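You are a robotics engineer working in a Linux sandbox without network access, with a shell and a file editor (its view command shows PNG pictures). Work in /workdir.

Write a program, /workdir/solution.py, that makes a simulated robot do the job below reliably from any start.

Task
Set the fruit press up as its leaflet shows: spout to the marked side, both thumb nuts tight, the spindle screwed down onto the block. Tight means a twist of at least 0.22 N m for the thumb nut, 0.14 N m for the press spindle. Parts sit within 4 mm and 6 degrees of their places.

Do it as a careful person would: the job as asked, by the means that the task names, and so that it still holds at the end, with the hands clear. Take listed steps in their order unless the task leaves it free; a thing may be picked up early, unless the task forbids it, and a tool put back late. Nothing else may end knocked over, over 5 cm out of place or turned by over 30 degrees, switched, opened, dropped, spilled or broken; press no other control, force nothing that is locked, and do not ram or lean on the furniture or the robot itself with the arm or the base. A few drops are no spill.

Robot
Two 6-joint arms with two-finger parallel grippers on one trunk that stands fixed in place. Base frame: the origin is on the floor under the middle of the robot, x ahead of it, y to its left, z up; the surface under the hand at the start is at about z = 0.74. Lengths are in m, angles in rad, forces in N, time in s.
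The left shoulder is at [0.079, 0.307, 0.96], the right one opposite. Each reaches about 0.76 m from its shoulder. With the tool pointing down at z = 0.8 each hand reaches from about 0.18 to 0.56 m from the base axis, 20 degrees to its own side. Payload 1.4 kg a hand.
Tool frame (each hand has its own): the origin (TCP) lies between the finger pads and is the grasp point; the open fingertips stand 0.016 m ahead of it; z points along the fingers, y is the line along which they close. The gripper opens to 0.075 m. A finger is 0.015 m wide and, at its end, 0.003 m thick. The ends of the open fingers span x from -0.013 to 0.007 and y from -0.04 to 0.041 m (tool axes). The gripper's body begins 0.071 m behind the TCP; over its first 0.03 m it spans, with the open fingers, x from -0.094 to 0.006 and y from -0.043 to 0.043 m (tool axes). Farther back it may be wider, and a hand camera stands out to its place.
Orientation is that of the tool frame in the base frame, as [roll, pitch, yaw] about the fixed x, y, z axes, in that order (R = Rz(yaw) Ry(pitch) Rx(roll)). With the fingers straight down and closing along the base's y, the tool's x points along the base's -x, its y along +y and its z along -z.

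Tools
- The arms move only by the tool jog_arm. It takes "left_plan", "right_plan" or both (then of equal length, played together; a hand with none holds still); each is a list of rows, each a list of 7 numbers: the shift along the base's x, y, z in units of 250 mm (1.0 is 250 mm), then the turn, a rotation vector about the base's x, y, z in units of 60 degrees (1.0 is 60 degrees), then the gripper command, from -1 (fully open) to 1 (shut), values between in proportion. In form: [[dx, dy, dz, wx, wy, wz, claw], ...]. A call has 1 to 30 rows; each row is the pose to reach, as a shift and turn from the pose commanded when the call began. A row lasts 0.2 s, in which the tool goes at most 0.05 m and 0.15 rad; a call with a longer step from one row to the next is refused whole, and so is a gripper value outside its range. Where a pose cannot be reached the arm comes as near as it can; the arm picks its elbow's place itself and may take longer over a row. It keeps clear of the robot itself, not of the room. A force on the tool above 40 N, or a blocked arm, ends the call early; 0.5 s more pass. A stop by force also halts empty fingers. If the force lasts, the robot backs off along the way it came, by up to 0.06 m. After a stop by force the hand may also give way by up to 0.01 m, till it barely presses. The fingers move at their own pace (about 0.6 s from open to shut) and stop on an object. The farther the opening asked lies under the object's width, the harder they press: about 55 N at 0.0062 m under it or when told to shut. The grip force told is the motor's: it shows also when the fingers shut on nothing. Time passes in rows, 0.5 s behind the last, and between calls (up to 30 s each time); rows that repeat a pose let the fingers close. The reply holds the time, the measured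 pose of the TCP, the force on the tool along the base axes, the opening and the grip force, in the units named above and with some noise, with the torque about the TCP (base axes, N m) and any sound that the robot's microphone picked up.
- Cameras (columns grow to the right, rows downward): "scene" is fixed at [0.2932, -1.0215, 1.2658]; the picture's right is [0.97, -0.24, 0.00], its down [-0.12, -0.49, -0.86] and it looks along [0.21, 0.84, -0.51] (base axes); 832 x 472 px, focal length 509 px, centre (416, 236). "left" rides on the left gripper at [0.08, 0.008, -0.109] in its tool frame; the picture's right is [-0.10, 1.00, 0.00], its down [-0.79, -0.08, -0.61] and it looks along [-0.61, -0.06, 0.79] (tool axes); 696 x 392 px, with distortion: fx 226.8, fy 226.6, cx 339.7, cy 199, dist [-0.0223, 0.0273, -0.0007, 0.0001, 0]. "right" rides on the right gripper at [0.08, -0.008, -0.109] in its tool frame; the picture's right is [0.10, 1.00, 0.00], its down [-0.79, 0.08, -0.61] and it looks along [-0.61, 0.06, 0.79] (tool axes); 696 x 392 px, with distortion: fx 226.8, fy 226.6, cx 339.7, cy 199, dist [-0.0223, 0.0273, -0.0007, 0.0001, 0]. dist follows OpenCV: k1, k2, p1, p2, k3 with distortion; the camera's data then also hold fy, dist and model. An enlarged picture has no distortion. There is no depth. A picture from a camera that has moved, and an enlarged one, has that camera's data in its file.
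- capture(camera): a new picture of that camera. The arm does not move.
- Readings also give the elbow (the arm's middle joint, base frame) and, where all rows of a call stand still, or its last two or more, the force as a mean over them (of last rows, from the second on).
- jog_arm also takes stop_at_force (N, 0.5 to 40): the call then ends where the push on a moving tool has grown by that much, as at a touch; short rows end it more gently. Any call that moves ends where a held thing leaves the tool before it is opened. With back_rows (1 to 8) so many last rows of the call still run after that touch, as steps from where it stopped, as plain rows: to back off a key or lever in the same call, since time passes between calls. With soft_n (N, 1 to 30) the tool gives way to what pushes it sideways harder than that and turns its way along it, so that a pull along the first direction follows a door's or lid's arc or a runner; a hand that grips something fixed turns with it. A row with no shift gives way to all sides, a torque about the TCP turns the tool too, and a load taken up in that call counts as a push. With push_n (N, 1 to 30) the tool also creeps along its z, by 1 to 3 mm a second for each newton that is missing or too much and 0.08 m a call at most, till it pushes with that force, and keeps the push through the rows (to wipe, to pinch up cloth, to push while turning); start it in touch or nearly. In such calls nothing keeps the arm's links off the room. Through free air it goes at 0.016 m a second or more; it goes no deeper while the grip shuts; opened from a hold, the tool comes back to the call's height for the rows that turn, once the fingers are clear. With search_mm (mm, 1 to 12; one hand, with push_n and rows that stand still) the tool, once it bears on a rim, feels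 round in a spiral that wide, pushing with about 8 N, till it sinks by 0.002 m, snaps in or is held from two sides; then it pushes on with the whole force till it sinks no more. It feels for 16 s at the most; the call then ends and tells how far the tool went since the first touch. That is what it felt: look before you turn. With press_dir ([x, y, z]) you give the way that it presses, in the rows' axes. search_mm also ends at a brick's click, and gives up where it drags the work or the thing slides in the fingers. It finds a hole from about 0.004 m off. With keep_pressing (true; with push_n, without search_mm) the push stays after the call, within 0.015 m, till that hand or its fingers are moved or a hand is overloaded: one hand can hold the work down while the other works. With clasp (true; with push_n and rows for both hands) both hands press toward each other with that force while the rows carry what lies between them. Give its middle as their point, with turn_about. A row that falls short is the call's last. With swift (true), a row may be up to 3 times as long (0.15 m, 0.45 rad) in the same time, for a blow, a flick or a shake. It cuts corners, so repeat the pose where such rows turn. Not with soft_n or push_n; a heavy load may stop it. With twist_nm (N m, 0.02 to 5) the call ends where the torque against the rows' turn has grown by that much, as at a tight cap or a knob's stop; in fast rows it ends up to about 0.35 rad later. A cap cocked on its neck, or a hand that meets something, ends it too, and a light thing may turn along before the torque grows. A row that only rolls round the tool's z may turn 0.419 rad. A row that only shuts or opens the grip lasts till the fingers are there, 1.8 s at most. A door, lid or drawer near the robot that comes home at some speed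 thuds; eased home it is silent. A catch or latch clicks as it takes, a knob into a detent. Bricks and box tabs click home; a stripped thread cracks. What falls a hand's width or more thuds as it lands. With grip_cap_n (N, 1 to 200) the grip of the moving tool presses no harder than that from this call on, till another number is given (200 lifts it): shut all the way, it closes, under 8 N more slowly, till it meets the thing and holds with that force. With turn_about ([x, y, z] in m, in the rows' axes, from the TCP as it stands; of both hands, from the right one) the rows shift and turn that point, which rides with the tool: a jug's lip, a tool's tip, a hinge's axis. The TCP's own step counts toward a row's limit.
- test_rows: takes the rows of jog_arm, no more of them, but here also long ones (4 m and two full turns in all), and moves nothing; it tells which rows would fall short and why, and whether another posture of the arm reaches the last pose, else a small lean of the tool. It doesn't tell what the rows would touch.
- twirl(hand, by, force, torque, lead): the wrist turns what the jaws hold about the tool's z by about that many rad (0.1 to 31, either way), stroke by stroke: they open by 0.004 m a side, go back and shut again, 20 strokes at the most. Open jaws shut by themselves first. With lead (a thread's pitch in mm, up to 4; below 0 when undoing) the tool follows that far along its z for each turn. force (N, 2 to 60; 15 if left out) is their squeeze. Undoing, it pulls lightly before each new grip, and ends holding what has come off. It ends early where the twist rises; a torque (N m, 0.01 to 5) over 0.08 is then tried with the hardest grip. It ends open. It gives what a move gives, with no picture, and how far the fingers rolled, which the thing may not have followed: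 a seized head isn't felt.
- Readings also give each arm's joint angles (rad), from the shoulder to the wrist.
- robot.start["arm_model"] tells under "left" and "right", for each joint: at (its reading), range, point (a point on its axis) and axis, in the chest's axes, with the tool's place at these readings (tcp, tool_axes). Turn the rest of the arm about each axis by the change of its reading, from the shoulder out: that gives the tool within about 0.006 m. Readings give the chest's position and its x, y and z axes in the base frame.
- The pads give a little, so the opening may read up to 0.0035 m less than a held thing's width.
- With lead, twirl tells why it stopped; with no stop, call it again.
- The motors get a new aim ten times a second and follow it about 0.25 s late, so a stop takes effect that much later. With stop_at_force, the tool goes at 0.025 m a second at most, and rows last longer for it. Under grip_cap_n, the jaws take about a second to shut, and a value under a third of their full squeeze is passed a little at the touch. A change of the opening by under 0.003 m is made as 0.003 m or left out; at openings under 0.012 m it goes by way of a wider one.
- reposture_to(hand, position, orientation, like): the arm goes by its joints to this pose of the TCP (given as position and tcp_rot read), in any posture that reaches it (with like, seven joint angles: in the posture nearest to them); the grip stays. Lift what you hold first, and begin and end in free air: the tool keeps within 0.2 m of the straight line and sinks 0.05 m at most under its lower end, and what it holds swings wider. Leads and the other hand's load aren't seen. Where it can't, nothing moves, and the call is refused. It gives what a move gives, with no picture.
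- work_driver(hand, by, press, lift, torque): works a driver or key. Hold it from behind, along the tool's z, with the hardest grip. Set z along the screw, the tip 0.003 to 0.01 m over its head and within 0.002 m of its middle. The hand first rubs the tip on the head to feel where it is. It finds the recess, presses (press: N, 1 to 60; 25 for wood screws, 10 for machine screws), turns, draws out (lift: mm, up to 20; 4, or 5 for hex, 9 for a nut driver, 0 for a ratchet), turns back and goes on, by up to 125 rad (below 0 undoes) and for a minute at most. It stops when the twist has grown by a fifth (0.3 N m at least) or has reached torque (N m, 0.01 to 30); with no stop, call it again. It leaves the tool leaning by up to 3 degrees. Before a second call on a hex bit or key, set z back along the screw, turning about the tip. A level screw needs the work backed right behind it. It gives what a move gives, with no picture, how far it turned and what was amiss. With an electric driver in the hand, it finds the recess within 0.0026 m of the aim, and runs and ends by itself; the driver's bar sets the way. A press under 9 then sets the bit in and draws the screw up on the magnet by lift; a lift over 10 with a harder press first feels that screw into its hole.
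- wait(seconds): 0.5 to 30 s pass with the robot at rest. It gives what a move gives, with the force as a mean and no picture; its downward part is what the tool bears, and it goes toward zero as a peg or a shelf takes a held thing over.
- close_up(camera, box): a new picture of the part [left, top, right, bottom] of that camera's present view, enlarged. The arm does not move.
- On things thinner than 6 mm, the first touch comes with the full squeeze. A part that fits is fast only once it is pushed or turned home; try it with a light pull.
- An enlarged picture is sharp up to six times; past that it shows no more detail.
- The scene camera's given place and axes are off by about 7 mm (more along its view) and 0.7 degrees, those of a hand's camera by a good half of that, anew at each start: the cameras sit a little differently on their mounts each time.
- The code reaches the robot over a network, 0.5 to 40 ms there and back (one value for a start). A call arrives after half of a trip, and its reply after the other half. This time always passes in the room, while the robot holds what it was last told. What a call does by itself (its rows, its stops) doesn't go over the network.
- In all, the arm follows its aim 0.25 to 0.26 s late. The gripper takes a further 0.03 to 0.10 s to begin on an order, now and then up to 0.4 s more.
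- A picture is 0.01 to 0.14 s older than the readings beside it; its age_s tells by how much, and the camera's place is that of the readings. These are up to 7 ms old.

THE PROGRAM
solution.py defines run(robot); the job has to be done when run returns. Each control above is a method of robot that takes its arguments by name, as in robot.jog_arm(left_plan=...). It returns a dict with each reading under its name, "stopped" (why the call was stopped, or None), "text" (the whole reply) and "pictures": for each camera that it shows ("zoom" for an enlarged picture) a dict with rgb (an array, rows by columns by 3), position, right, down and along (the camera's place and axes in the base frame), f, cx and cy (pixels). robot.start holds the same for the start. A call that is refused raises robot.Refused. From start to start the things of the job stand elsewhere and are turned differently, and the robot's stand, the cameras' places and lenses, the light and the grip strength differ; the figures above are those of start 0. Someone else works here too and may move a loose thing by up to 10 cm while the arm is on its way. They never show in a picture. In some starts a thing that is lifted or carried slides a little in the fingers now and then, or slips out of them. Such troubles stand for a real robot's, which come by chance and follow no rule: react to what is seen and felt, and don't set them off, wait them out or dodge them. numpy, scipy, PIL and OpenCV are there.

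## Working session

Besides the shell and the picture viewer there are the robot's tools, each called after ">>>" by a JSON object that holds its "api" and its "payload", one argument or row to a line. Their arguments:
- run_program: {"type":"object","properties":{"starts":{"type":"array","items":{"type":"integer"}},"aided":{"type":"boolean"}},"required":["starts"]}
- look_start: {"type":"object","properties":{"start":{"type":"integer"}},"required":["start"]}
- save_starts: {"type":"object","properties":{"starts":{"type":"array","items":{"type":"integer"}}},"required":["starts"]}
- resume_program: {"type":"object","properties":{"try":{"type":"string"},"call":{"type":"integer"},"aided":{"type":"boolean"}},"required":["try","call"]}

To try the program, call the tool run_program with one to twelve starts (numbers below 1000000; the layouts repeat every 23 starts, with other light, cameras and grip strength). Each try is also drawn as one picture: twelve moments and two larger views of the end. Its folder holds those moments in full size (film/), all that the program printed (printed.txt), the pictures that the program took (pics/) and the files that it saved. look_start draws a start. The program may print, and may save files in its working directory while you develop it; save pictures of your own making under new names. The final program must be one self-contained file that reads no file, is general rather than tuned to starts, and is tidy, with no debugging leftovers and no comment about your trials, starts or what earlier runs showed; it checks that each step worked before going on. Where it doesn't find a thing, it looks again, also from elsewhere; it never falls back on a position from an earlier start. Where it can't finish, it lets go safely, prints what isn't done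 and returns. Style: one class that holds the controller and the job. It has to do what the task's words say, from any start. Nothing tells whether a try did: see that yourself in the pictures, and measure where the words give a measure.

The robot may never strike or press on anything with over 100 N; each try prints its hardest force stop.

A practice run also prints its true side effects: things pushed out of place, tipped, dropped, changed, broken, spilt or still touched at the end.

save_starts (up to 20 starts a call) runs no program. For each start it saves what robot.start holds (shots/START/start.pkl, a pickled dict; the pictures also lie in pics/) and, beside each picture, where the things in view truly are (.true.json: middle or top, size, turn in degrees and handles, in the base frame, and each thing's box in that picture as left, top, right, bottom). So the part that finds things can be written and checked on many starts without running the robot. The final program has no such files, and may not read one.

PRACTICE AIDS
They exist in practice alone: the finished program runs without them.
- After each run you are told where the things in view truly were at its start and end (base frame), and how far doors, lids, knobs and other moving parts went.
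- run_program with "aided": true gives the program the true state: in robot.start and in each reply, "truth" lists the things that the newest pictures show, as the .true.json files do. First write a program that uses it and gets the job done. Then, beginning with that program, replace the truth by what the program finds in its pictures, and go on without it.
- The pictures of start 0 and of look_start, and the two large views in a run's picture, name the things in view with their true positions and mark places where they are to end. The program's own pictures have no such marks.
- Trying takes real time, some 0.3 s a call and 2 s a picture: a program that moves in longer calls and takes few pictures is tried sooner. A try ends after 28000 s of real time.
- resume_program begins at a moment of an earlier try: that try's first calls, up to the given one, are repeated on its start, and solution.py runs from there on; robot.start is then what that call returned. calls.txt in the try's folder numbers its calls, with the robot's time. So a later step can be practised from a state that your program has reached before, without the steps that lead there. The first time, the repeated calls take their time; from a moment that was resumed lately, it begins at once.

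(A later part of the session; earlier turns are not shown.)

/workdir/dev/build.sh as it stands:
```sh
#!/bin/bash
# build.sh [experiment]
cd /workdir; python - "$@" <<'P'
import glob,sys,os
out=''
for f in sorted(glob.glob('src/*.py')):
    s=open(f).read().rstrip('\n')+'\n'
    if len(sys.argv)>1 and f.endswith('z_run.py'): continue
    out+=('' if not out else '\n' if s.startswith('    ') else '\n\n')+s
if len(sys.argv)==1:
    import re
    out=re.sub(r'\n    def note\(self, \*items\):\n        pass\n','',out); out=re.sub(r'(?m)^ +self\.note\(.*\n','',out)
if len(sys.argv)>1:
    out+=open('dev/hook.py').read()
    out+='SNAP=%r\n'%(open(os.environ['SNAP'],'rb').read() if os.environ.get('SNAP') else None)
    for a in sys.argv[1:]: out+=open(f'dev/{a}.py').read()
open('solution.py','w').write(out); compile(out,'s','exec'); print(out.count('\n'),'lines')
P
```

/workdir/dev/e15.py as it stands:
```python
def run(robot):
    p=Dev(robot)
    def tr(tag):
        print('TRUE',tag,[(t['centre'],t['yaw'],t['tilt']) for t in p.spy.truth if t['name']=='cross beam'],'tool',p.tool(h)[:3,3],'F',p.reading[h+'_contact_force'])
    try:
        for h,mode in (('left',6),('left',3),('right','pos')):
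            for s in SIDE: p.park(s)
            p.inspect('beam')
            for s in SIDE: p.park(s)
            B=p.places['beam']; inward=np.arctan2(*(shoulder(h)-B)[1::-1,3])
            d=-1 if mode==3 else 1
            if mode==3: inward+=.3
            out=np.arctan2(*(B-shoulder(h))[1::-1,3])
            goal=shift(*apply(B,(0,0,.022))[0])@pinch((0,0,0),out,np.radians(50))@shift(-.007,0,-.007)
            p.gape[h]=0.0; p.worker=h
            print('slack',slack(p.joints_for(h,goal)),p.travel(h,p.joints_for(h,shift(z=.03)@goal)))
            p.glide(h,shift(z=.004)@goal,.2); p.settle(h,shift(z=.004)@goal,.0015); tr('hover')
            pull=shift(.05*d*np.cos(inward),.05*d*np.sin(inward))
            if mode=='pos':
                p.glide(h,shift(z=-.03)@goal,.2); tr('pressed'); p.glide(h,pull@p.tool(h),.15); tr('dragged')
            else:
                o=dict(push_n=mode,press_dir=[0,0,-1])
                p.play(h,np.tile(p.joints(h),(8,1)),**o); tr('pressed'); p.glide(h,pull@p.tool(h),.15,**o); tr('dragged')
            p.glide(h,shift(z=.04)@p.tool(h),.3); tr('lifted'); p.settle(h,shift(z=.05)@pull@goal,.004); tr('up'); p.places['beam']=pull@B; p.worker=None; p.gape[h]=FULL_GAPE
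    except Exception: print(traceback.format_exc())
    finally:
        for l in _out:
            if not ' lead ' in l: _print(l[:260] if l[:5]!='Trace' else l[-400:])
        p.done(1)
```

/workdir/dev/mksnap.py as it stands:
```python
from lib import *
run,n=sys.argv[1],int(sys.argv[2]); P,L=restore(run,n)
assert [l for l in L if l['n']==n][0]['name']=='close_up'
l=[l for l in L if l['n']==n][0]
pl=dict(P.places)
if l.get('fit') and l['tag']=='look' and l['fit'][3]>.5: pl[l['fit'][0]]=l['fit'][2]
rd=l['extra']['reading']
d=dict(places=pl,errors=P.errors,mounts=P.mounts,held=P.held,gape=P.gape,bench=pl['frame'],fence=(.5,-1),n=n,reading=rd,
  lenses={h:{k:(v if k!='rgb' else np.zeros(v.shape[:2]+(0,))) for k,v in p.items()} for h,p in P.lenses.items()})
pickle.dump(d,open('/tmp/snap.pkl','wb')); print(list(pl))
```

```bash
cd /workdir; cat src/b_parts.py src/e_grips.py src/g_sight.py
```

```text
# The parts of the press. The frame's x runs through its posts; the spout's side is -y.

POST_X, POST_TOP, STUD_TOP, BASE_TOP = 0.088, 0.155, 0.192, 0.025
BEAM_TOP, BAR_Z = 0.021, 0.0852
PINS = turn("z", np.radians([45, 135, -70, -110])) @ shift(x=0.072)
ACROSS = turn("y", PI / 2)


def frame_shape():
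    parts = box((-0.111, -0.079, 0.0044), (0.111, 0.079, 0.024), (30, 24, 0))
    for post in shift(x=np.array([-POST_X, POST_X])):
        parts += (tube(0.0082, BASE_TOP, POST_TOP, 20, post) + ring(0.0082, 0.026, 12, post)
                  + ring(0.0082, POST_TOP, 12, post) + tube(0.0046, POST_TOP, STUD_TOP - 0.001, 10, post)
                  + ring(0.004, STUD_TOP - 0.0005, 8, post))
    for pin in PINS:
        parts += tube(0.0035, BASE_TOP, BASE_TOP + 0.012, 0, pin)
    return shape(parts)


def pan_shape():
    arc = (0.22 - PI / 2, 1.5 * PI - 0.22)
    parts = (tube(0.066, 0.002, 0.0213, 4, bore=0.063) + tube(0.064, 0, 0.004) + tube(0.04, 0, 0.009)
             + ring(0.066, 0.0213, 70, arc=arc) + ring(0.063, 0.0213, 70, arc=arc) + ring(0.066, 0.0023, 50, arc=arc)
             + ring(0.0427, 0.0044, 30) + ring(0.04, 0.009, 44) + box((-0.013, -0.0974, 0.006), (0.013, -0.065, 0.008)))
    for side in (-1, 1):
        inner, outer = 0.0099 * side, 0.0131 * side
        parts += (box((min(inner, outer), -0.0974, 0.006), (max(inner, outer), -0.065, 0.0193))
                  + line((outer, -0.0974, 0.006), (outer, -0.0974, 0.0193), 6))
        for x, z in ((inner, 0.0193), (outer, 0.0193), (outer, 0.006)):
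            parts += line((x, -0.068, z), (x, -0.0964, z), 12)
    return shape(parts)


def basket_shape():
    parts = (tube(0.051, 0, 0.084, bore=0.0442) + tube(0.0442, 0, 0.062)
             + ring(0.051, 0.084, 72) + ring(0.0442, 0.084, 72))
    for low, high in ((0.0092, 0.0202), (0.0573, 0.0666)):
        parts += tube(0.0522, low, high, 4, bore=0.051) + ring(0.0522, low, 50) + ring(0.0522, high, 50)
    return shape(parts)


def plate_shape():
    return shape(tube(0.0421, 0.001, 0.0103, 3) + tube(0.0407, 0, 0.012) + ring(0.0421, 0.0103, 70)
                 + ring(0.0407, 0.012, 50) + ring(0.0416, 0.0003, 50) + tube(0.0128, 0.012, 0.0258, 6)
                 + tube(0.011, 0.012, 0.028) + ring(0.0128, 0.0126, 24) + ring(0.0128, 0.0258, 24)
                 + ring(0.011, 0.028, 24))


def spindle_shape():
    bar = shift(z=BAR_Z) @ ACROSS
    return shape(tube(0.0044, 0.001, 0.03, 12) + ring(0.0036, 0, 12) + tube(0.0059, 0.03, 0.0747, 20)
                 + ring(0.0059, 0.03, 10) + tube(0.011, 0.0747, 0.094, 8) + ring(0.011, 0.0747, 24)
                 + ring(0.011, 0.094, 24) + tube(0.0066, -0.0281, 0.0281, 30, bar)
                 + ring(0.0066, -0.0281, 16, bar) + ring(0.0066, 0.0281, 16, bar))


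def leaflet_shape():
    page = np.array([(-0.21, 0, 0), (0.21, 0, 0), (0.21, 0.13, 0.267), (-0.21, 0.13, 0.267)])
    edges = [line(page[index - 1], page[index], count)[0] for index, count in enumerate((40, 70, 40, 30))]
    return shape(hull([*page, (-0.21, 0.25, 0), (0.21, 0.25, 0)]) + edges)


SHAPES = {
    "frame": frame_shape(),
    "pan": pan_shape(),
    "basket": basket_shape(),
    "plate": plate_shape(),
    "block": shape(tube(0.0238, 0, 0.0307, 12) + ring(0.024, 0.0307, 50) + ring(0.0237, 0, 50)
                   + ring(0.0238, 0.0158, 30) + ring(0.011, 0.0319, 40) + ring(0.0135, 0, 40)),
    "beam": shape(box((-0.1078, -0.0178, 0), (0.1078, 0.0178, BEAM_TOP), (36, 10, 5))
                  + ring(0.0051, BEAM_TOP, 20, shift(x=-POST_X)) + ring(0.0051, BEAM_TOP, 20, shift(x=POST_X))
                  + ring(0.0142, 0.022, 30) + ring(0.0054, 0.022, 20)),
    "nut": shape(tube(0.0171, 0.008, 0.0218, 10) + tube(0.0103, 0, 0.008, 8) + ring(0.0103, 0, 30)
                 + ring(0.0055, 0.0218, 16) + ring(0.0168, 0.0218, 56, lobes=0.00066)
                 + ring(0.0168, 0.008, 56, lobes=0.00066)),
    "spindle": spindle_shape(),
    "rest": shape(box((-0.075, -0.025, 0), (0.075, 0.025, 0.0414), (40, 14, 12))),
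    "leaflet": leaflet_shape(),
}
SPOUT = SHAPES["pan"]["points"][:, 1] < -0.067
SHAPES["spout"] = dict(SHAPES["pan"], points=SHAPES["pan"]["points"][SPOUT], tangents=SHAPES["pan"]["tangents"][SPOUT],
                       solids=[solid[:6] + (0,) if solid[0] == "tube" else solid for solid in SHAPES["pan"]["solids"]])
SHAPES["nut 1"] = SHAPES["nut 2"] = SHAPES["nut"]

# The poses in which things rest on the table around the origin. A block that fell may lie on its side or its head.
RESTING = {name: EYE[None] for name in SHAPES}
RESTING["spindle"] = shift(z=0.008) @ turn("x", np.radians([85])) @ shift(z=-0.048)
RESTING["block"] = shift(z=[0.0157, 0.0238, 0.0157]) @ turn("x", np.array([0, PI / 2, PI])) @ shift(z=-0.0157)
# How the parts are gripped and where they go.

TILTS = np.radians([-30, -20, -10, 0, 10, 20, 30, 40, 45, 50])
ANY_WAY = turn("z", np.arange(24) * PI / 12)
FINE_WAYS = turn("z", np.arange(96) * PI / 48)
EITHER_WAY = turn("z", np.array([0, PI]))
ONE_WAY = EYE[None]
RUN_UP, LIFT, HOVER = 0.05, 0.035, 0.015
# Costs in planning: of a grip that only serves to fetch a part, and of a stop on the table for a new grip.
ROUGH, DETOUR = 1.5, 3.5
EXITS = unit(np.array([(0, 0, 1), (0, -0.6, 0.8), (0, -0.9, 0.4), (0, -1, 0)]))[:, None] * np.arange(9)[:, None] * 0.02


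def grips(poses, width, penalty=0.0):
    """Tool poses in a part's axes, each with the width between the jaws and a cost."""
    return [(pose, width, penalty) for pose in poses]


def wall_grips(radius, z, bearings, width):
    return [grip for bearing in np.radians(bearings) for side in (-1, 1)
            for grip in grips(turn("z", bearing) @ pinch((radius, 0, z), side * PI / 2, TILTS[2:]), width)]


def beam_grips():
    """Level grips across the beam, and grips that lean outward to fetch it from afar."""
    level = [grip for x in (-0.06, -0.045, -0.03, -0.015, 0, 0.02, 0.04)
             for grip in grips(pinch((x, 0, 0.012), 0, TILTS), 0.036, 300 * x * x)]
    leaning = []
    for x, lean in product((-0.06, -0.03, 0, 0.03, 0.06), np.radians([-12, -7, 7, 12])):
        poses = shift(x, 0, 0.008 + 0.03 * abs(lean)) @ turn("x", lean) @ pinch((0, 0, 0), 0, TILTS[1:8:2])
        leaning += grips(poses, 0.036, ROUGH + 8 * abs(lean) + 300 * x * x)
    return level + leaning


def towing_grips():
    """Skewed grips that reach farthest out across the beam. They only serve to draw it along the table."""
    poses = np.array([shift(x) @ turn("z", side * skew) @ turn("x", side * lean) @ pinch((0, 0, 0), 0, tilt)
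                      for x in (-0.03, 0, 0.03, 0.06) for side in (-1, 1) for skew in np.radians([15, 22, 29, 36])
                      for lean in np.radians([0, 7, 13]) for tilt in TILTS[-4:]])
    poses = shift(z=0.003 - clearance(jaw_bodies(poses, FULL_GAPE), [], 0)) @ poses
    rooms = clearance(jaw_bodies(poses, FULL_GAPE), [(SHAPES["beam"], EYE)], -1)
    return [(pose, FULL_GAPE, 0.015 / room + 8 * abs(pose[2, 1]) + 200 * pose[0, 3] ** 2)
            for pose, room in zip(poses, rooms) if room > 0.003]


def spindle_grips():
    """Grips on the shank, and grips on the handle to fetch it from afar."""
    tilts = np.radians([-105, -90, -75, -60, -50, -40, 60, 70, 80, 90, 100, 110, 120, 130, 140])
    shank = shift(z=0.047) @ turn("z", np.radians([[75], [90], [105]])) @ pinch((0, 0, 0), 0, tilts)
    shank, handle = shank.reshape(-1, 4, 4), []
    for way, x, skew in product((0, PI), (-0.021, 0.021), (-0.4, 0, 0.4)):
        place = shift(z=BAR_Z) @ turn("x", -PI / 2) @ turn("z", way) @ shift(x, 0, 0.003) @ turn("z", skew)
        handle += grips(place @ pinch((0, 0, 0), 0, TILTS[4:]), 0.013, ROUGH + 4 * abs(skew))
    return grips(shank, 0.012) + grips(shank @ shift(z=-0.002), 0.012, 0.8) + handle


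def block_grips():
    """Grips from above. For a tumbled block: steep ones that tip it a quarter turn, and ones on its faces."""
    steep = [(0.018, 50, ROUGH), (0.024, -40, ROUGH), (0.013, -130, 3 * DETOUR), (0.007, 140, 3 * DETOUR)]
    faces = shift(z=0.0157) @ turn("x", np.array([-PI, PI]) / 2) @ pinch((0, 0, 0), 0, 0)
    return (grips(pinch((0, 0, 0.02), 0, TILTS), 0.048) + grips(faces, 0.031, 3 * DETOUR)
            + [(pinch((0, 0, z), 0, np.radians(tilt)), 0.048, penalty) for z, tilt, penalty in steep])


def handling(name, choices, turns, on, at, depth):
    """How a part is handled: its grips, the turns that leave it alike, what it sits on, where, and how deep in."""
    poses, widths, penalties = (np.array(column) for column in zip(*choices))
    return dict(name=name, grips=poses, widths=widths, penalties=penalties, gape=min(widths.max() + 0.02, FULL_GAPE),
                turns=turns, seatings=ANY_WAY if name == "spindle" else turns, on=on, at=at, depth=depth, spare=1.0)


def squeezed(name, pose):
    """A part's pose in the tool's axes once the flat jaws have turned it to fit them."""
    by_handle = name == "spindle" and apply(inv(pose), PINCH)[0, 2] > 0.07
    by_faces = name == "block" and abs(pose[1, 2]) > 0.7
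    for axis in (0, 2) if name == "beam" else (0,) if by_handle else (0, 1) if by_faces else (2,):
        spin = -np.arcsin(pose[1, axis]) * unit(np.cross(pose[:3, axis], (0, 1, 0)))
        pose = nudge(shift(*PINCH), np.r_[0, 0, 0, spin]) @ shift(*-PINCH) @ pose
    return pose


NUT_GRIPS = grips(pinch((0, 0, 0.0155), 0, TILTS), 0.033)
PARTS = {part["name"]: part for part in (
    handling("pan", wall_grips(0.0645, 0.0145, range(-60, 241, 15), 0.003), ONE_WAY, "frame", shift(z=0.026), 0.011),
    handling("basket", wall_grips(0.0476, 0.076, [0], 0.007), ANY_WAY, "pan", shift(z=0.03), 0.018),
    handling("plate", grips(pinch((0, 0, 0.0235), 0, TILTS), 0.025), ANY_WAY, "basket", shift(z=0.092), 0.023),
    handling("block", block_grips(), ANY_WAY, "plate", shift(z=0.104), 0.016),
    handling("beam", beam_grips(), EITHER_WAY, "frame", shift(z=0.156), 0.034),
    handling("nut 1", NUT_GRIPS, ANY_WAY, "frame", shift(-POST_X, 0, 0.186), 0.006),
    handling("nut 2", NUT_GRIPS, ANY_WAY, "frame", shift(POST_X, 0, 0.186), 0.006),
    handling("spindle", spindle_grips(), EITHER_WAY, "beam", shift(z=0.148), 0.03),
)}
TOWING = handling("beam", towing_grips(), EITHER_WAY, "frame", EYE, 0)

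# How the threaded parts are turned: where to pinch them, how far down they run, the twist that counts as tight
# (with a margin for the joints' friction), the steps of the last turn, and the strokes' lengths in 5 degree units.
NUT_THREAD = dict(grip=0.017, deeper=0.004, ahead=0.01, travel=0.0087, pitch=0.0015, gape=0.053, twist=0.42,
                  step=0.055, steps=23, spans=(15, 18, 22, 26, 30))
SPINDLE_THREAD = dict(grip=BAR_Z, deeper=0.008, ahead=0, travel=0.012, pitch=0.003, gape=FULL_GAPE, twist=0.32,
                      step=0.028, steps=18, spans=(21,))
THREADS = {"nut 1": NUT_THREAD, "nut 2": NUT_THREAD, "spindle": SPINDLE_THREAD}


def turning_grip(name, point, heading, tilt):
    """The tool pose for turning a part, set so that the slanted fingers reach as far past its axis as before it."""
    thread = THREADS[name]
    ahead = shift(x=thread["ahead"] * (np.asarray(tilt) - 0.5))
    return shift(*point) @ turn("z", heading) @ ahead @ pinch((0, 0, 0), 0, tilt) @ shift(z=thread["deeper"])
    # Seeing.

    def picture(self, hand, point=None, radius=None):
        """A picture of a hand's camera, enlarged around a point if one is given."""
        lens, pose = self.lenses[hand], self.camera(hand)
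        size = np.array(lens["rgb"].shape[1::-1])
        middle, half = size / 2, size / 2
        if point is not None:
            local = apply(inv(pose), point)[0]
            depth = max(local[2], 0.02)
            half = half * np.clip(radius * lens["f"] * norm(local) / depth ** 2 / half[1], 1 / 6, 1)
            middle = np.clip(local[:2] / depth * lens["f"] + [lens["cx"], lens["cy"]], half, size - half)
        edges = np.r_[middle - half, middle + half].round().astype(int).tolist()
        shot = self.robot.close_up(camera=hand, box=edges)["pictures"]["zoom"]
        return dict(rgb=shot["rgb"], features=features(shot["rgb"]), tensors={}, f=shot["f"], pose=pose,
                    centre=np.array([shot["cx"], shot["cy"]]) - 0.5)

    def screens(self, hand, *without):
        """What may hide a thing from this hand's camera."""
        bodies = self.things(*without)
        for side in SIDE:
            arm = self.arm(side)
            bodies += arm[GRIPPER if side == hand else BARE_ARM]
            if self.held[side] and self.held[side][0] not in without:
                bodies += arm[LOAD]
        return bodies

    def view(self, hand, name, pose, unlike=(), beside=(), margin=0.03, with_frame=False):
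        """Takes a hand's camera to where it sees a thing well, unlike the given eyes, and clear of beside."""
        form = SHAPES[name]
        point = apply(pose, form["middle"])[0]
        nearest = max(0.2, 2.2 * form["radius"])
        if with_frame:
            point, nearest = (point + 2 * apply(self.places["frame"], (0, 0, 0.09))[0]) / 3, 0.3
        low, high = (nearest, -PI, 0.4, -0.5, 0.3, -0.4), (nearest + 0.25, PI, 1.35, 0.5, 0.5, 0.4)
        far, bearing, down, roll, up, aside = self.random.uniform(low, high, (5000, 6)).T
        cameras = (shift(*point) @ turn("z", bearing) @ turn("y", PI / 2 + down) @ turn("z", PI / 2 + roll)
                   @ shift(z=-far) @ turn("x", -up) @ turn("y", aside))
        joints = self.joints_for(hand, cameras @ inv(self.mount(hand)))
        costs = norm((joints - self.joints(hand)) * EFFORT, axis=1) + 2 * far + 0.5 * abs(down - 0.85)
        for eye in unlike:
            costs += 1.5 * np.exp(-(1 - abs(unit(cameras[:, :3, 3] - point) @ unit(eye - point))) / 0.2)
        order = np.flatnonzero(slack(joints) > 0.08)
        order = order[np.argsort(costs[order])[:240]]
        others = self.things(name) + self.arm(OTHER[hand]) + list(beside)
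        arms = self.arm(hand, joints[order])
        apart = clearance(arms, self.arm(OTHER[hand]) + list(beside), 0) > 0.058
        order = order[apart & (clearance(arms, self.obstacles(hand) + [(form, pose)]) > margin)][:50]
        points = apply(pose, form["points"][::len(form["points"]) // 40])
        for index in order:
            costs[index] += 1.5 * blocked(others, cameras[index, :3, 3], points).mean()
        return any(self.travel(hand, joints[index]) for index in order[np.argsort(costs[order])[:4]])

    def find_fingers(self, hand):
        """Measures how the camera sits on its mount, from where it sees the open fingertips."""
        picture = self.picture(hand, apply(self.tool(hand), (0, 0, 0.006))[0], 0.036)
        picture["pose"] = mount = self.mounts[hand]
        guesses = shift(*np.outer(mount[:3, 2], np.linspace(-0.009, 0.009, 7)))
        tips, _, score = max((match([picture], FINGERTIPS, guess, spread(0.004, 0.004, 0.002, 0.002), reach=0.012)
                              for guess in guesses), key=lambda fit: fit[2])
        if score > 0.62:
            self.mounts[hand] = shift(*-tips[:3, 3]) @ mount
        return score

    def sight(self, hand, slop):
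        """Looks at the frame, and corrects the arms' readings by what is seen. Tells whether it was made out."""
        picture = self.picture(hand, apply(self.bench, (0, 0, 0.08))[0], 0.13 + 0.01 * slop)
        doubt = carried(slop ** 2 * spread(0.005, 0.005, 0.015, 0.015), (self.bench - picture["pose"])[:3, 3])
        bodies = self.screens(hand, "frame")
        seen, covariance, score = seek(picture, SHAPES["frame"], self.bench, doubt, bodies, 0.025 * slop, 16 * slop)
        self.note("sight", hand, score, mm(gap(self.bench, seen)))
        if score < 0.58 or shown(picture, SHAPES["frame"], seen, bodies) < 0.6:
            return False
        self.add_sight(hand, picture, seen, covariance)
        return True

    def add_sight(self, hand, picture, seen, covariance):
        covariance = covariance + carried(spread(0.0006, 0.0006, 0.0016, 0.0016), (seen - picture["pose"])[:3, 3])
        self.sights.append((hand, self.joints(hand), inv(picture["pose"]) @ seen, inv(np.linalg.cholesky(covariance))))
        self.calibrate()
        face = apply(seen, [(-0.07, -0.08, 0.0135), (0.07, -0.08, 0.0135)])
        facing = unit(face[0] - picture["pose"][:3, 3]) @ seen[:3, 1]
        if in_view(picture, project(picture, face)).all() and facing > 0.35:
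            self.letterings.append(lettering(picture, seen))

    def calibrate(self):
        """Fits both arms' errors and the frame's place to all the sights of the frame."""
        frame, count = self.places["frame"], len(ERROR_SPREAD)
        groups = {hand: [np.array(column) for column in zip(*(s[1:] for s in self.sights if s[0] == hand))]
                  for hand in SIDE}

        def unpack(values):
            errors = dict(zip(SIDE, USUAL_ERRORS + values[3:].reshape(2, count) * ERROR_SPREAD))
            return nudge(frame, np.r_[values[:2], 0, 0, 0, values[2]] * 0.1), errors

        def misses(values):
            place, errors = unpack(values)
            result = [values]
            for hand, first in self.first_joints.items():
                drift = true_links(hand, first, errors[hand])[-1] - links(hand, first)[-1]
                result.append(drift[:3, 3] / 0.006)
                if groups[hand]:
                    joints, seen, weights = groups[hand]
                    mount = nudge(EYE, np.r_[0, 0, 0, errors[hand][18:]]) @ self.mounts[hand]
                    cameras = true_links(hand, joints, errors[hand])[-1] @ mount
                    result.append((weights @ gap(place, cameras @ seen)[..., None]).ravel())
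            return np.concatenate(result)

        start = np.r_[0, 0, 0, np.ravel([(self.errors[hand] - USUAL_ERRORS) / ERROR_SPREAD for hand in SIDE])]
        fit = least_squares(misses, start, loss="soft_l1", f_scale=2.5, max_nfev=10)
        self.bench, self.errors = unpack(fit.x)
        self.places["frame"] = self.bench

    def learn_arm(self, hand):
        """Views the frame from several sides, so that the arm's errors become known."""
        eyes, count = [], 0
        for _ in range(12):
            self.view(hand, "frame", self.bench, eyes, margin=0.04)
            eyes.append(self.camera(hand)[:3, 3])
            count += self.sight(hand, 1 if count else 2)
            if count == 5:
                return self.park(hand)
        raise RuntimeError("the press frame can't be made out")

    def close_look(self, hand, name, pose, slop=0.012):
        form = SHAPES[name]
        return self.picture(hand, apply(pose, form["middle"])[0], form["radius"] + slop)

    def look(self, hand, name, reach=0.015, lean=0.006, wholly=False):
        """Finds a part near its known place. Tells whether it is there and, wholly, whether its turn shows too."""
        guess, bodies = self.places[name], self.screens(hand, name)
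        doubt = spread(0.6 * reach, 0.002 + 0.03 * lean, max(lean, 0.08 * (name == "spindle")),
                       0.3 if "nut" in name else 0.08)
        picture = self.close_look(hand, name, guess, reach)
        pose, _, score = make_out(picture, name, guess, doubt, bodies, reach, 8 + int(100 * lean))
        self.note("look", hand, name, guess, pose, score)
        if not convincing(name, score):
            return False
        if wholly and name == "block" and name in self.lost:
            pose = by_face(picture, pose)
        if pose is None:
            return False
        self.places[name] = pose
        return not (wholly and name == "pan" and by_spout(picture, pose, bodies) is None)

    def bearing(self, hand):
        """The move from a camera's reckoned place to where the frame shows it to be, with its covariance."""
        frame = self.places["frame"]
        picture = self.picture(hand, apply(frame, (0, 0, 0.095))[0], 0.135)
        doubt = carried(spread(0.003, 0.003, 0.006, 0.006), frame[:3, 3] - picture["pose"][:3, 3])
        bodies = self.screens(hand, "frame")
        seen, covariance, score = seek(picture, SHAPES["frame"], frame, doubt, bodies, 0.008, 3, 0.6)
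        self.note("bearing", hand, "frame", frame, seen, score)
        return (frame @ inv(seen), covariance) if score > 0.45 else (EYE, doubt)

    def gauge(self, name, guess, hands, doubt):
        """Measures a part's pose against the frame, with the cameras of these hands. None if it isn't seen."""
        information, pull, scores = inv(doubt), np.zeros(6), []
        for hand in hands:
            fix, blur = self.bearing(hand)
            picture = self.close_look(hand, name, inv(fix) @ guess)
            picture["pose"] = fix @ picture["pose"]
            pose, covariance, score = make_out(picture, name, guess, 2 * doubt, self.screens(hand, name), 0.01, 4, 0.6)
            self.note("gauge", hand, name, guess, pose, score)
            if score > 0.45:
                ray = np.r_[pose[:3, 3] - picture["pose"][:3, 3], 0, 0, 0]
                weight = inv(covariance + carried(blur, pose[:3, 3] - self.places["frame"][:3, 3])
                             + np.outer(ray, ray) * 0.012 ** 2 + spread(0.0003, 0.0003, 0.003, 0.003))
                information, pull = information + weight, pull + weight @ gap(guess, pose)
                scores.append(score)
        return nudge(guess, np.linalg.solve(information, pull)) if scores else None

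    def note(self, *items):
        pass
```

```bash
cd /workdir; cat src/h_find.py src/k_screw.py src/m_job.py; cat dev/hook.py dev/devp.py dev/e10.py
```

```text
    # Finding.

    def spots(self, hand, picture, name):
        """Points over the table at which a picture shows a patch of a thing's colour."""
        tone, anchor, size, _ = LOOKS[name]
        eye, ground = picture["pose"][:3, 3], apply(self.bench, TABLE_MAP.reshape(-1, 3))
        for support, top in (("frame", BASE_TOP), ("rest", 0.0414)):
            if support in self.places and support != name:
                ground[distance(SHAPES[support], apply(inv(self.places[support]), ground) + [0, 0, 0.01]) < 0, 2] += top
        points = ground + [0, 0, apply(RESTING[name][0], anchor)[0, 2]]
        behind = eye + (points - eye) * ((ground[:, 2:] + 0.007 - eye[2]) / (points[:, 2:] - eye[2]))
        pixels = project(picture, points)
        seen = in_view(picture, pixels)
        seen[seen] = ~blocked(self.screens(hand, name), eye, behind[seen], 0.005)
        if seen.sum() < 300:
            return []
        colours = sample(picture["features"], pixels.reshape(*TABLE_MAP.shape[:2], 2))
        seen, points = seen.reshape(colours.shape[:2]), points.reshape(colours.shape)
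        return [points[cell] for cell in patches(colours - np.median(colours[seen], 0), seen, tone, size / CELL)]

    def fits_in(self, name, pose, *without):
        """Whether a thing could stand at a pose without being inside another."""
        return clearance([(SHAPES[name], pose)], self.things(name, *without), 0) > -0.009

    def claim(self, name, pose, score):
        """Takes a thing to stand at a pose, unless a better match is in the way. Worse ones in the way are dropped."""
        rivals = [other for other in self.scores if other in self.places and other != name]
        worse = [other for other in rivals if self.scores[other] < score]
        if self.fits_in(name, pose, *worse):
            self.places[name], self.scores[name] = pose, score
            for other in worse:
                if not self.fits_in(other, self.places[other]):
                    del self.places[other]
                    self.scores[other] = LIKELY

    def scan(self, hand, names):
        """Looks for things in all that a hand's camera sees from where it is."""
        overview = self.picture(hand)
        for name in names:
            form, reach, bodies = SHAPES[name], 0.015 + 1.3 * LOOKS[name][2], self.screens(hand, name)
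            for point in self.spots(hand, overview, name)[:3]:
                picture = self.picture(hand, point, 1.2 * form["radius"] + reach)
                doubt = spread(reach, 0.005, 0.05 if name == "spindle" else 0.01, 0.2)
                fits = [recognise(picture, form, standing(name, point, rest), doubt, bodies, reach)
                        for rest in RESTING[name][:None if name in self.lost else 1]]
                pose, _, score = max(fits, key=lambda fit: fit[2])
                share = shown(picture, form, pose, bodies)
                self.note("scan", hand, name, point, pose, score, share)
                if score > self.scores[name] and share > 0.55:
                    self.claim(name, pose, score)
                if self.scores[name] > SURE:
                    break

    def spot_frame(self, hand):
        """Looks for the frame with a camera that may point well off its readings. Tells whether it was seen."""
        for point in self.spots(hand, self.picture(hand), "frame")[:2]:
            picture = self.picture(hand, point + [0, 0, 0.05], 0.2)
            eye = picture["pose"][:3, 3]
            guesses = []
            for error in np.linspace(-0.2, 0.2, 7):
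                tip = nudge(shift(*eye), np.r_[0, 0, 0, error * unit(np.cross(point - eye, (0, 0, 1)))]) @ shift(*-eye)
                ray = apply(tip, point)[0] - eye
                guesses.extend(inv(tip) @ standing("frame", eye + ray * (point - eye)[2] / min(ray[2], -0.05), EYE))
            bodies, doubt = self.screens(hand, "frame"), spread(0.05, 0.05, 0.06, 0.1)
            seen, covariance, score = recognise(picture, SHAPES["frame"], guesses, doubt, bodies, 0.06, 10)
            share = shown(picture, SHAPES["frame"], seen, bodies)
            self.note("scan", hand, "frame", point, seen, score, share)
            if score > 0.6 and share > 0.7:
                self.places.setdefault("frame", shift(*seen[:2, 3], TABLE_Z) @ turn("z", yaw_of(seen)))
                self.add_sight(hand, picture, seen, covariance)
                return True
        return False

    def lookouts(self, hands=SIDE):
        """Takes the hands from one high outlook over the table to the next."""
        for base, lift, elbow in LOOKOUTS:
            for hand in hands:
                joints = np.array([base * SIDE[hand], lift, elbow, 1.5, 0, 0])
                if clearance(self.arm(hand, joints), self.obstacles(hand)) > 0.025 and self.travel(hand, joints):
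                    yield hand

    def nearer_first(self, pose):
        return sorted(SIDE, key=lambda hand: norm((pose - shoulder(hand))[:2, 3]))

    def tour(self, poses):
        """Takes a hand's camera close to each of these places on the table."""
        for pose in poses:
            for hand in self.nearer_first(pose):
                self.park(OTHER[hand])
                if self.view(hand, "pan", shift(*pose[:2, 3], TABLE_Z)):
                    yield hand

    def inspect(self, name, lean=0.006):
        """Takes a close look at a thing, from elsewhere if need be, and forgets its place unless it is there."""
        eyes = []
        near, far = self.nearer_first(self.places[name])
        for hand in (near, near, far):
            self.park(OTHER[hand])
            if self.view(hand, name, self.places[name], eyes):
                eyes.append(self.camera(hand)[:3, 3])
                if self.look(hand, name, 0.025, lean, True) and self.fits_in(name, self.places[name]):
                    return True
        self.lost[name] = self.places.pop(name)
        return False

    def find(self, *names):
        """Looks for things: where they were, from the outlooks, and from close by all over the table."""
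        for hand in SIDE:
            self.park(hand)
        fence, self.fence = self.fence, (self.fence[0], TALLEST)
        grid = self.bench @ shift(*np.mgrid[-0.5:0.51:0.2, -0.2:0.25:0.22].reshape(2, -1))
        last = [self.lost[name] for name in names if name in self.lost]
        try:
            for viewpoints in (self.tour(last), self.lookouts(), self.tour(grid), self.lookouts()):
                missing = [name for name in names if name not in self.places]
                if not missing:
                    break
                self.scores = dict.fromkeys(missing, LIKELY)
                for hand in viewpoints:
                    self.scan(hand, [name for name in missing if self.scores[name] <= SURE])
                    if min(self.scores.values()) > SURE:
                        break
                for name in missing:
                    if name in self.places and name != "leaflet":
                        self.inspect(name)
        finally:
            self.fence = fence

    def review(self, names):
        """Checks from above that loose things still stand where they did, and finds those that don't."""
        unseen = [name for name in names if name in self.places]
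        for hand in SIDE:
            self.park(hand)
        for _, hand in zip(range(4), self.lookouts()):
            for name in list(unseen):
                form, pose, bodies = SHAPES[name], self.places[name], self.screens(hand, name)
                camera = dict(self.lenses[hand], pose=self.camera(hand))
                camera["centre"] = np.array([camera["cx"], camera["cy"]])
                if shown(camera, form, pose, bodies) > 0.6:
                    picture = self.close_look(hand, name, pose, 0.02)
                    score = seek(picture, form, pose, spread(0.008, 0.004, 0.01, 0.03), bodies, 0.02, 3, 0.5)[2]
                    self.note("review", hand, name, score)
                    if convincing(name, score):
                        unseen.remove(name)
            if not unseen:
                break
        for name in unseen:
            self.inspect(name)
        missing = [name for name in names if name not in self.places]
        if missing:
            self.find(*missing)

    def find_frame(self):
        """Finds the frame and its marked side, and learns the arms' errors from it."""
        for hand in SIDE:
            self.park(hand)
        for hand in SIDE:
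            for _ in self.lookouts([hand]):
                self.find_fingers(hand)
                if self.spot_frame(hand):
                    break
            else:
                raise RuntimeError("the press frame is not to be seen")
            self.park(hand)
        self.fence = (0.22, TALLEST)
        for hand in SIDE:
            self.learn_arm(hand)
        if max(self.letterings, default=1) < 0.12:
            self.places["frame"] = self.bench @ turn("z", PI)
        self.note("letters", np.round(self.letterings, 2))
    # Screwing.

    def sweep(self, name):
        """The hand, tilt and range of headings for strokes about a part's upright axis."""
        thread, step = THREADS[name], np.radians(5)
        headings = np.arange(-36, 36) * step
        points = apply(self.seat_of(name), [(0, 0, thread["grip"]), (0, 0, thread["grip"] - thread["travel"])])
        tools = np.array([turning_grip(name, point, headings[:, None], TILTS) for point in points])
        options = []
        for hand in SIDE:
            joints = self.joints_for(hand, np.array([*tools, tools[0] @ shift(z=-0.03)]))
            free = slack(joints).min(0)
            costs = np.where(free > 0.03, 0.15 / (abs(free) + 0.05) + 0.5 * (1 - np.cos(TILTS)), np.inf)
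            index = np.nonzero(np.isfinite(costs))
            if len(index[0]):
                bodies = self.arm(hand, joints[(slice(None), *index)], thread["gape"])
                room = clearance(bodies, self.things(name)).min(0)
                costs[index] += np.where(room > 0, 0.003 / (abs(room) + 0.001), np.inf)
            for span in thread["spans"]:
                worst = np.max([np.roll(costs, -count, 0) for count in range(span + 1)], 0)
                last, tilt = np.unravel_index(np.argmin(worst), worst.shape)
                options.append((worst[last, tilt] + 25 / span, hand, TILTS[tilt], headings[last], span * step))
        if np.isinf(min(options)[0]):
            raise RuntimeError(f"no hand can turn the {name}")
        self.note("sweep", name, min(options))
        return min(options)[1:]

    def twist(self, hand, point):
        """The torque that resists a clockwise turn about the upright axis through a point."""
        lever = self.tool(hand)[:3, 3] - point
        return self.reading[hand + "_moment"][2] + np.cross(lever, self.reading[hand + "_contact_force"])[2]

    def swing(self, hand, name, point, tilt, heading, sink=0.0, **options):
        """Turns the tool about the upright axis through a point to a heading, sinking on the way."""
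        share = np.linspace(0, 1, 13)
        start = heading + wrap(heading_of(self.tool(hand)) - heading)
        arc = shift(z=-sink * share) @ turning_grip(name, point, start + share * (heading - start), tilt)
        arc = nudge(arc, (1 - share[:, None]) ** 3 * gap(arc[0], self.tool(hand)))
        return self.play(hand, self.paced(hand, self.joints_for(hand, arc), 0.85 if options else 1.0), **options)

    def grip_point(self, hand, name):
        """Looks at a part on its thread, and tells where on the thread's axis to pinch it."""
        found = self.look(hand, name, 0.006)
        foot = apply(self.places[name], (0, 0, 0.02))[0] - [0, 0, 0.02]
        self.places[name] = shift(*foot) @ turn("z", yaw_of(self.places[name]))
        if not (found and self.seated(name)):
            raise InterruptedError(f"the {name} is not on its thread")
        return foot + [0, 0, THREADS[name]["grip"]]

    def cinch(self, hand, point, thread, friction):
        """Turns a gripped part on in small steps. It is tight once it stands the twist or forces the jaws apart."""
        spin, narrowest = shift(*point) @ turn("z", -thread["step"]) @ shift(*-point), FULL_GAPE
        for _ in range(thread["steps"]):
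            if self.play(hand, np.tile(self.joints_for(hand, spin @ self.tool(hand)), (3, 1)), twist_nm=2):
                break
            width = self.reading[hand + "_grip_width"]
            narrowest = min(narrowest, width)
            self.note("cinch", self.twist(hand, point), heading_of(self.tool(hand)), width)
            if self.twist(hand, point) > friction + thread["twist"] or width > narrowest + 0.0012:
                return True
        return False

    def screw(self, name):
        """Turns a part down its thread, stroke by stroke, and cinches it once it resists."""
        thread = THREADS[name]
        hand, tilt, last, span = self.sweep(name)
        self.park(OTHER[hand])
        self.worker, self.gape[hand] = hand, thread["gape"]
        point = apply(self.places[name], (0, 0, thread["grip"]))[0]
        short = turning_grip(name, point, last + span / 2, tilt) @ shift(z=-0.03)
        if not self.travel(hand, self.joints_for(hand, short)):
            raise InterruptedError(f"no way to the {name}")
        self.glide(hand, turning_grip(name, self.grip_point(hand, name), last + span / 2, tilt), 0.3)
        point = self.grip_point(hand, name)
        frictions, resists = [], False
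        for _ in range(int(2 * PI * (thread["travel"] / thread["pitch"] + 2) / (span - 0.3))):
            first, end = last + span, last
            if name == "spindle":
                first, end = first - (first - yaw_of(self.places[name])) % (PI / 2), last + 0.13
            self.swing(hand, name, point, tilt, first)
            point = (point + self.grip_point(hand, name)) / 2
            if name == "spindle":
                first += wrap(yaw_of(self.places[name]) - first, PI / 2)
            self.settle(hand, turning_grip(name, point, first, tilt), 0.002)
            if self.jaws(hand, 0, grip_cap_n=200 if resists else 28) < 0.015:
                raise InterruptedError(f"the fingers missed the {name}")
            self.aims[hand] = self.read_pose(hand)
            friction = np.clip(np.median(frictions or [0.15]), 0.08, 0.3)
            tight = resists and self.cinch(hand, point, thread, friction)
            if resists:
                resists = False
            else:
                sink = thread["pitch"] * (first - end) / (2 * PI) + 0.002
                resists = self.swing(hand, name, point, tilt, end, sink, twist_nm=thread["twist"])
                frictions += [] if resists else [self.twist(hand, point)]
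            angle = wrap(first - heading_of(self.tool(hand)))
            self.note("stroke", hand, name, angle, resists, self.twist(hand, point), point[2] - thread["grip"] - TABLE_Z)
            self.jaws(hand, thread["gape"])
            sink = thread["pitch"] * angle / (2 * PI)
            point[2] -= sink
            self.places[name] = self.places[name] @ shift(z=-sink) @ turn("z", -angle)
            if tight:
                left = self.grip_point(hand, name)[2] - thread["grip"] - self.seat_of(name)[2, 3] + thread["travel"]
                self.note("tight", name, left, friction)
                self.glide(hand, self.tool(hand) @ shift(z=-RUN_UP), 0.3)
                if left > 0.004:
                    raise InterruptedError(f"the {name} binds before it is down")
                return
        raise InterruptedError(f"the {name} doesn't get tight")
    # The job.

    def insist(self, step, *arguments):
        """Runs a step, and again if something cuts it short."""
        for _ in range(3):
            try:
                return step(*arguments)
            except InterruptedError as mishap:
                print(f"Trying again: {mishap}")
        raise RuntimeError("the arms can't move freely")

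    def withdraw(self):
        """Puts down what is held, and takes both hands clear of the press."""
        for hand in SIDE:
            for step in (self.set_aside, self.let_go, self.park):
                try:
                    if self.held[hand] or step == self.park:
                        step(hand)
                except InterruptedError as mishap:
                    print(f"While withdrawing: {mishap}")

    def work(self):
        waiting = list(PARTS)
        try:
            self.insist(self.find_frame)
            self.insist(self.find, *list(LOOKS)[1:])
            self.fence = (0.5, -1)
            for name in PARTS:
                self.insist(self.review, waiting + ["rest"])
                self.install(name)
                waiting.remove(name)
                self.worker = None
            print("The press is set up.")
        except RuntimeError as trouble:
            print(f"Giving up: {trouble}. Not done: {', '.join(waiting)}.")
        self.withdraw()


import pickle, time, traceback
np.set_printoptions(precision=4, suppress=True, linewidth=200)
NAMES={'slatted press basket':'basket','juice pan':'pan','pressing plate':'plate','packing block':'block','cross beam':'beam','thumb nut':'nut','spindle rest':'rest','press spindle':'spindle','press frame':'frame'}
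def truepose(t):
    c=np.array(t['centre'],float); Y=turn('z',np.radians(t['yaw']))
    if t['name']=='press spindle': return shift(*c)@Y@turn('x',np.radians(t['tilt']))@shift(z=-.048)
    c[2]-=t['size'][2]/2
    if t['tilt']==0: c[2]=t['foot_top_z'][0]
    return shift(*c)@Y@shift(y=.016*(t['name']=='juice pan'))
class Spy:
    def __init__(s,robot):
        s.robot=robot; s.start=robot.start; s.Refused=robot.Refused; s.log=[]; s.tag=None; s.truth=robot.start.get('truth',[]); s.n=0; s.extra=None; s.t=0
    def __getattr__(s,name):
        def f(**k):
            t=time.time(); r=getattr(s.robot,name)(**k); s.n+=1
            e={a:b for a,b in r.items() if a!='pictures'}; e['pictures']={c:{a:b for a,b in p.items() if a!='rgb'} for c,p in r.get('pictures',{}).items()}
            s.log.append(dict(n=s.n,name=name,tag=s.tag,args=k,r=e,real=time.time()-t,extra=s.extra() if s.extra and name=='close_up' else None))
            if r.get('truth'): s.truth=r['truth']
            if 'time_s' in r: s.t=r['time_s']
            if r.get('stopped'): print(f'  [{s.n}] stopped:',r['stopped'])
            for line in r.get('text','').split('\n'):
                if name not in('close_up','capture') and not line.startswith(('left_','right_','time_s','chest','truth','left joints','right joints','stops so far','stopped in')) and line.strip(): print(f'  [{s.n}] text:',line[:300])
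            return r
        return f
    def save(s): pickle.dump(s.log,open('log.pkl','wb'))
def true_places(truth):
    out={}; k=0
    for t in truth:
        n=NAMES.get(t['name'])
        if n=='nut': k+=1; n=f'nut {k}'
        if n: out[n]=truepose(t)
    return out
def mm(g): return np.round(np.r_[g[:3]*1000,np.degrees(g[3:])],1).tolist()
_print=print; _out=[]
def print(*a,**k):
    _out.append(' '.join(str(x) for x in a))
def flush(tail=0):
    open('dev.txt','w').write('\n'.join(_out)+'\n')
    for l in (_out[-tail:] if tail else []): _print(l[:200])
class Dev(Press):
    def __init__(s,robot):
        s.spy=Spy(robot); d=pickle.loads(SNAP) if SNAP else {}
        if d: s.spy.start={**d.get("reading",{}),**robot.start}; s.spy.start['pictures']=d['lenses']; s.spy.n=d.pop('n')
        Press.__init__(s,s.spy); s.t0=time.time(); s.__dict__.update(d)
        s.spy.extra=lambda: dict(places=dict(s.places),errors=dict(s.errors),mounts=dict(s.mounts),reading={k:v for k,v in s.reading.items() if k not in('pictures','text','arm_model')},held=dict(s.held))
    def true(s,name,near):
        c=[truepose(t) for t in s.spy.truth if NAMES.get(t['name'])==name.split()[0]]
        return min(c,key=lambda P:norm(P[:3,3]-near[:3,3])) if c else None
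    def vs(s,name,pose):
        T=s.true(name,pose); F=s.true('frame',EYE)
        if F is not None: s.F=F
        if T is None or not hasattr(s,'F'): return ''
        return 'vs true '+str(mm(gap(T,s.F@inv(s.places['frame'])@pose)))
    def note(s,what,*a):
        head=f'[{s.spy.n} {s.spy.t:.0f}s] {what}'
        if what in('look','bearing','gauge','hold'):
            h,n,g,p,sc=a; s.spy.log[-1].update(tag=what,fit=(n,g,p,sc)); print(head,h,n,round(sc,2),mm(gap(g,p)),s.vs(n,p) if what in('gauge','look') else '')
        elif what=='scan':
            h,n,pt,p,sc,sh=a; s.spy.log[-1].update(tag=what,fit=(n,p,p,sc)); print(head,h,n,round(sc,2),round(sh,2),p[:3,3],s.vs(n,p) if 'frame' in s.places and sc>.5 else '')
        elif what=='plan':
            n,b=a; T=b[2]; print(head,n,b[1],'cost',round(b[0],2),'final' if b[4] else f'stage {b[3][:2,3]}','tilt',round(np.degrees(np.arccos(np.clip(-T[2,2],-1,1)))),'heading',round(np.degrees(np.arctan2(T[1,1],T[0,1]))-90),'at',apply(inv(s.places[n])@T,PINCH)[0] if n in s.places else '')
        elif what=='miss': h=[h for h in SIDE if s.held[h]][0]; print(head,a[0],mm(a[1]),'F',s.reading[h+'_contact_force'],s.vs(a[0],s.tool(h)@s.held[h][1]))
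        elif what=='seated': print(head,a[0],None if a[1] is None else (mm(gap(a[2],a[1])),s.vs(a[0],a[1]),'z',round(float(a[1][2,3]-.74),4)))
        else: print(head,*[round(float(x),4) if isinstance(x,float) else x for x in a])
    def seeded(s):
        s.places=true_places(s.spy.truth); F=s.F=s.places['frame']
        for y in np.arange(.21,.4,.01):
            Lf=F@shift(.05,y,0)
            if clearance([(SHAPES[n],p) for n,p in s.places.items()],[(SHAPES['leaflet'],Lf)],0)>.015: break
        s.places['leaflet']=Lf
        for h in SIDE:
            s.travel(h,np.array([0,-.5,1.7,1.5,0,0])); print('fingers',s.find_fingers(h)); s.park(h)
        for h in SIDE: s.learn_arm(h)
        print('frame',mm(gap(F,s.places['frame']))); D=s.places['frame']@inv(F)
        s.places={k:v if k=='frame' else D@v for k,v in s.places.items()}
    KEEP=('places','sights','held','gape','errors','mounts','first_joints','aims','F','random')
    def snap(s,label=''):
        d={k:getattr(s,k) for k in s.KEEP if hasattr(s,k)}; d['lenses']={h:{k:(v if k!='rgb' else np.zeros(v.shape[:2]+(0,))) for k,v in p.items()} for h,p in s.lenses.items()}
        d['n']=s.spy.n; pickle.dump(d,open(f'snap{s.spy.n}.pkl','wb')); print('SNAP',s.spy.n,label); flush()
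    def done(s,tail=0):
        print('real',round(time.time()-s.t0),'sim',s.spy.t,'calls',s.spy.n,'in calls',round(sum(l['real'] for l in s.spy.log))); s.spy.save(); flush(tail)
def run(robot):
    p=Dev(robot); inst=p.install
    def install(n):
        print('INSTALL',n); inst(n); flush()
    p.install=install
    try: p.work()
    except Exception: print(traceback.format_exc())
    finally:
        for l in _out:
            if l.startswith(('Trying','Giving','Traceback','The press','While')): _print(l[:150] if l[:5]!='Trace' else l[-300:])
        p.done(1)
```

```bash
cd /workdir; sed -i "s/for h,mode in (('left',6),('left',3),('right','pos')):/for h,mode in (('right',6),('right',3),('right','pos')):/" dev/e15.py; cd dev; python mksnap.py 030_start81 413; cd ..; SNAP=/tmp/snap.pkl dev/build.sh devp e15; cat src/a_geometry.py | sed -n 1,110p
```

```text
['frame', 'leaflet', 'rest', 'nut 1', 'nut 2', 'spindle', 'pan', 'basket', 'plate', 'block', 'beam']
2004 lines
"""Sets the fruit press up: pan, basket, plate, block, beam, thumb nuts, spindle.

The hand cameras find each part by matching its outline. The press frame serves as the
reference that corrects the arms' readings. One hand works while the other one watches.
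Poses are 4 x 4 matrices in the base frame; a part's origin is the middle of its foot.
"""
from itertools import product

import cv2
import numpy as np
from numpy.linalg import inv, norm
from scipy.optimize import least_squares
from scipy.sparse import csr_matrix
from scipy.sparse.csgraph import dijkstra
from scipy.spatial import ConvexHull
from scipy.spatial.transform import Rotation

PI = np.pi
EYE = np.eye(4)
TABLE_Z = 0.74
SIDE = {"left": 1, "right": -1}
OTHER = {"left": "right", "right": "left"}


# Poses. All of these also take stacks of poses.

def shift(x=0.0, y=0.0, z=0.0):
    offsets = np.stack(np.broadcast_arrays(x, y, z), -1)
    pose = np.zeros(offsets.shape[:-1] + (4, 4)) + EYE
    pose[..., :3, 3] = offsets
    return pose


def turn(axis, angle):
    i, j = {"x": (1, 2), "y": (2, 0), "z": (0, 1)}[axis]
    pose = np.zeros(np.shape(angle) + (4, 4)) + EYE
    pose[..., i, i] = pose[..., j, j] = np.cos(angle)
    pose[..., j, i] = np.sin(angle)
    pose[..., i, j] = -np.sin(angle)
    return pose


def rigid(rotation, position):
    pose = shift(*np.moveaxis(np.asarray(position, float), -1, 0))
    pose[..., :3, :3] = rotation
    return pose


def apply(pose, points):
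    return np.atleast_2d(points) @ np.swapaxes(pose[..., :3, :3], -1, -2) + pose[..., None, :3, 3]


def nudge(pose, delta):
    """The pose shifted by delta[:3] and turned about its own origin by delta[3:]."""
    spin = Rotation.from_rotvec(delta[..., 3:]).as_matrix()
    return rigid(spin @ pose[..., :3, :3], pose[..., :3, 3] + delta[..., :3])


def gap(start, end):
    """The nudge that leads from start to end."""
    spin = end[..., :3, :3] @ np.swapaxes(start[..., :3, :3], -1, -2)
    return np.concatenate([(end - start)[..., :3, 3], Rotation.from_matrix(spin).as_rotvec()], -1)


def blend(start, end, count):
    return nudge(start, np.linspace(0, 1, count)[:, None] * gap(start, end))


def yaw_of(pose):
    return np.arctan2(pose[1, 0], pose[0, 0])


def heading_of(tool):
    """The bearing toward which a tool with level jaws faces."""
    return np.arctan2(tool[1, 1], tool[0, 1]) - PI / 2


def lean_of(pose):
    return np.arccos(np.clip(pose[2, 2], -1, 1))


def wrap(angle, period=2 * PI):
    return (angle + period / 2) % period - period / 2


def unit(vectors):
    return vectors / (norm(vectors, axis=-1, keepdims=True) + 1e-12)


def carried(covariance, lever):
    """The covariance of a pose, told for a point at this lever from its origin."""
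    jacobian = np.eye(6)
    jacobian[:3, 3:] = np.cross(np.eye(3), lever).T
    return jacobian @ covariance @ jacobian.T


def spread(across, up, lean, yaw):
    return np.diag(np.square([across, across, up, lean, lean, yaw]))


# Shapes: edges that a camera can match, and solids that block a hand or a view.

def ring(radius, z, count, place=EYE, arc=(0, 2 * PI), lobes=0.0):
    angles = arc[0] + (arc[1] - arc[0]) * (np.arange(count)[:, None] + [0.5, 0.501]) / count
    radii = radius + lobes * np.cos(8 * angles)
    pairs = apply(place, np.stack([radii * np.cos(angles), radii * np.sin(angles), 0 * angles + z], -1))
    return [("edge", pairs[:, 0], unit(pairs[:, 1] - pairs[:, 0]))]


def line(start, end, count, place=EYE):
```

>>> {"api": "resume_program", "payload": {
  "try": "030_start81",
  "call": 413,
  "aided": true
}}

```text
start 81: the program ran to its end; ended at 511 s after 12 calls; force stops 0; side effects: press base is still touched; picture: runs/032_start81/film.png
truly, at the start (base frame, m): juice pan middle [0.493, -0.011, 0.751], turned 94.0 degrees; slatted press basket middle [0.319, -0.383, 0.782], turned -12.0 degrees; pressing plate middle [0.334, 0.12, 0.754], turned 88.0 degrees; packing block middle [0.311, -0.024, 0.756], turned 129.0 degrees; cross beam middle [0.632, -0.149, 0.751], turned 97.0 degrees; thumb nut middle [0.483, -0.47, 0.793], turned -107.0 degrees; thumb nut middle [0.468, -0.518, 0.793], turned -107.0 degrees; press spindle middle [0.555, -0.73, 0.748], turned -166.0 degrees; press frame middle [0.495, -0.25, 0.833], turned -90.0 degrees; spindle rest middle [0.467, -0.523, 0.761], turned -107.0 degrees
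truly, at the end (base frame, m): juice pan middle [0.479, -0.251, 0.777], turned -90.0 degrees; slatted press basket middle [0.493, -0.252, 0.812], turned 135.0 degrees; pressing plate middle [0.494, -0.251, 0.846], turned 27.0 degrees; packing block middle [0.494, -0.25, 0.86], turned 96.0 degrees; cross beam middle [0.676, -0.058, 0.751], turned 97.0 degrees; thumb nut middle [0.483, -0.47, 0.793], turned -107.0 degrees; thumb nut middle [0.468, -0.518, 0.793], turned -107.0 degrees; press spindle middle [0.555, -0.73, 0.748], turned -166.0 degrees; press frame middle [0.495, -0.25, 0.833], turned -90.0 degrees; clay seedling pot middle [0.05, 0.605, 0.964], turned 0.0 degrees; press leaflet middle [0.82, -0.361, 0.873], turned -90.0 degrees; clay seedling pot middle [-0.1, 0.605, 0.964], turned 0.0 degrees
[416 490s] look right beam 0.91 [-0.1, -0.9, -0.4, -0.2, -0.1, 0.1] vs true [-0.8, 3.2, -1.3, -0.2, -0.1, 179.8]
slack 0.4078431911278065 True
TRUE hover [([0.673, -0.059, 0.751], 97.0, 0)] tool [ 0.6654 -0.0567  0.7798] F [-0.7, -1.4, -1.1]
TRUE pressed [([0.674, -0.058, 0.751], 97.0, 0)] tool [ 0.669  -0.0549  0.7683] F [-2.3, -0.8, 3.4]
  [424] text: the right forearm leant on something, up to 24 N
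TRUE dragged [([0.676, -0.058, 0.751], 97.0, 0)] tool [ 0.6489 -0.0466  0.7683] F [1.0, 2.8, 7.1]
  [425] text: the right forearm leant on something, up to 5 N
TRUE lifted [([0.676, -0.058, 0.751], 97.0, 0)] tool [ 0.6222 -0.0557  0.7552] F [2.3, 4.3, -2.6]
04)@p.tool(h),.3); tr('lifted'); p.settle(h,shift(z=.05)@pull@goal,.004); tr('up'); p.places['beam']=pull@B; p.worker=None; p.gape[h]=FULL_GAPE
                                                        ~~~~~~~~^^^^^^^^^^^^^^^^^^^^^^^^^^^^^^^
  File "solution.py", line 938, in settle
    raise InterruptedError(f"something holds the {hand} hand up")
InterruptedError: something holds the right hand up

real 27 sim 511.5 calls 425 in calls 26
```

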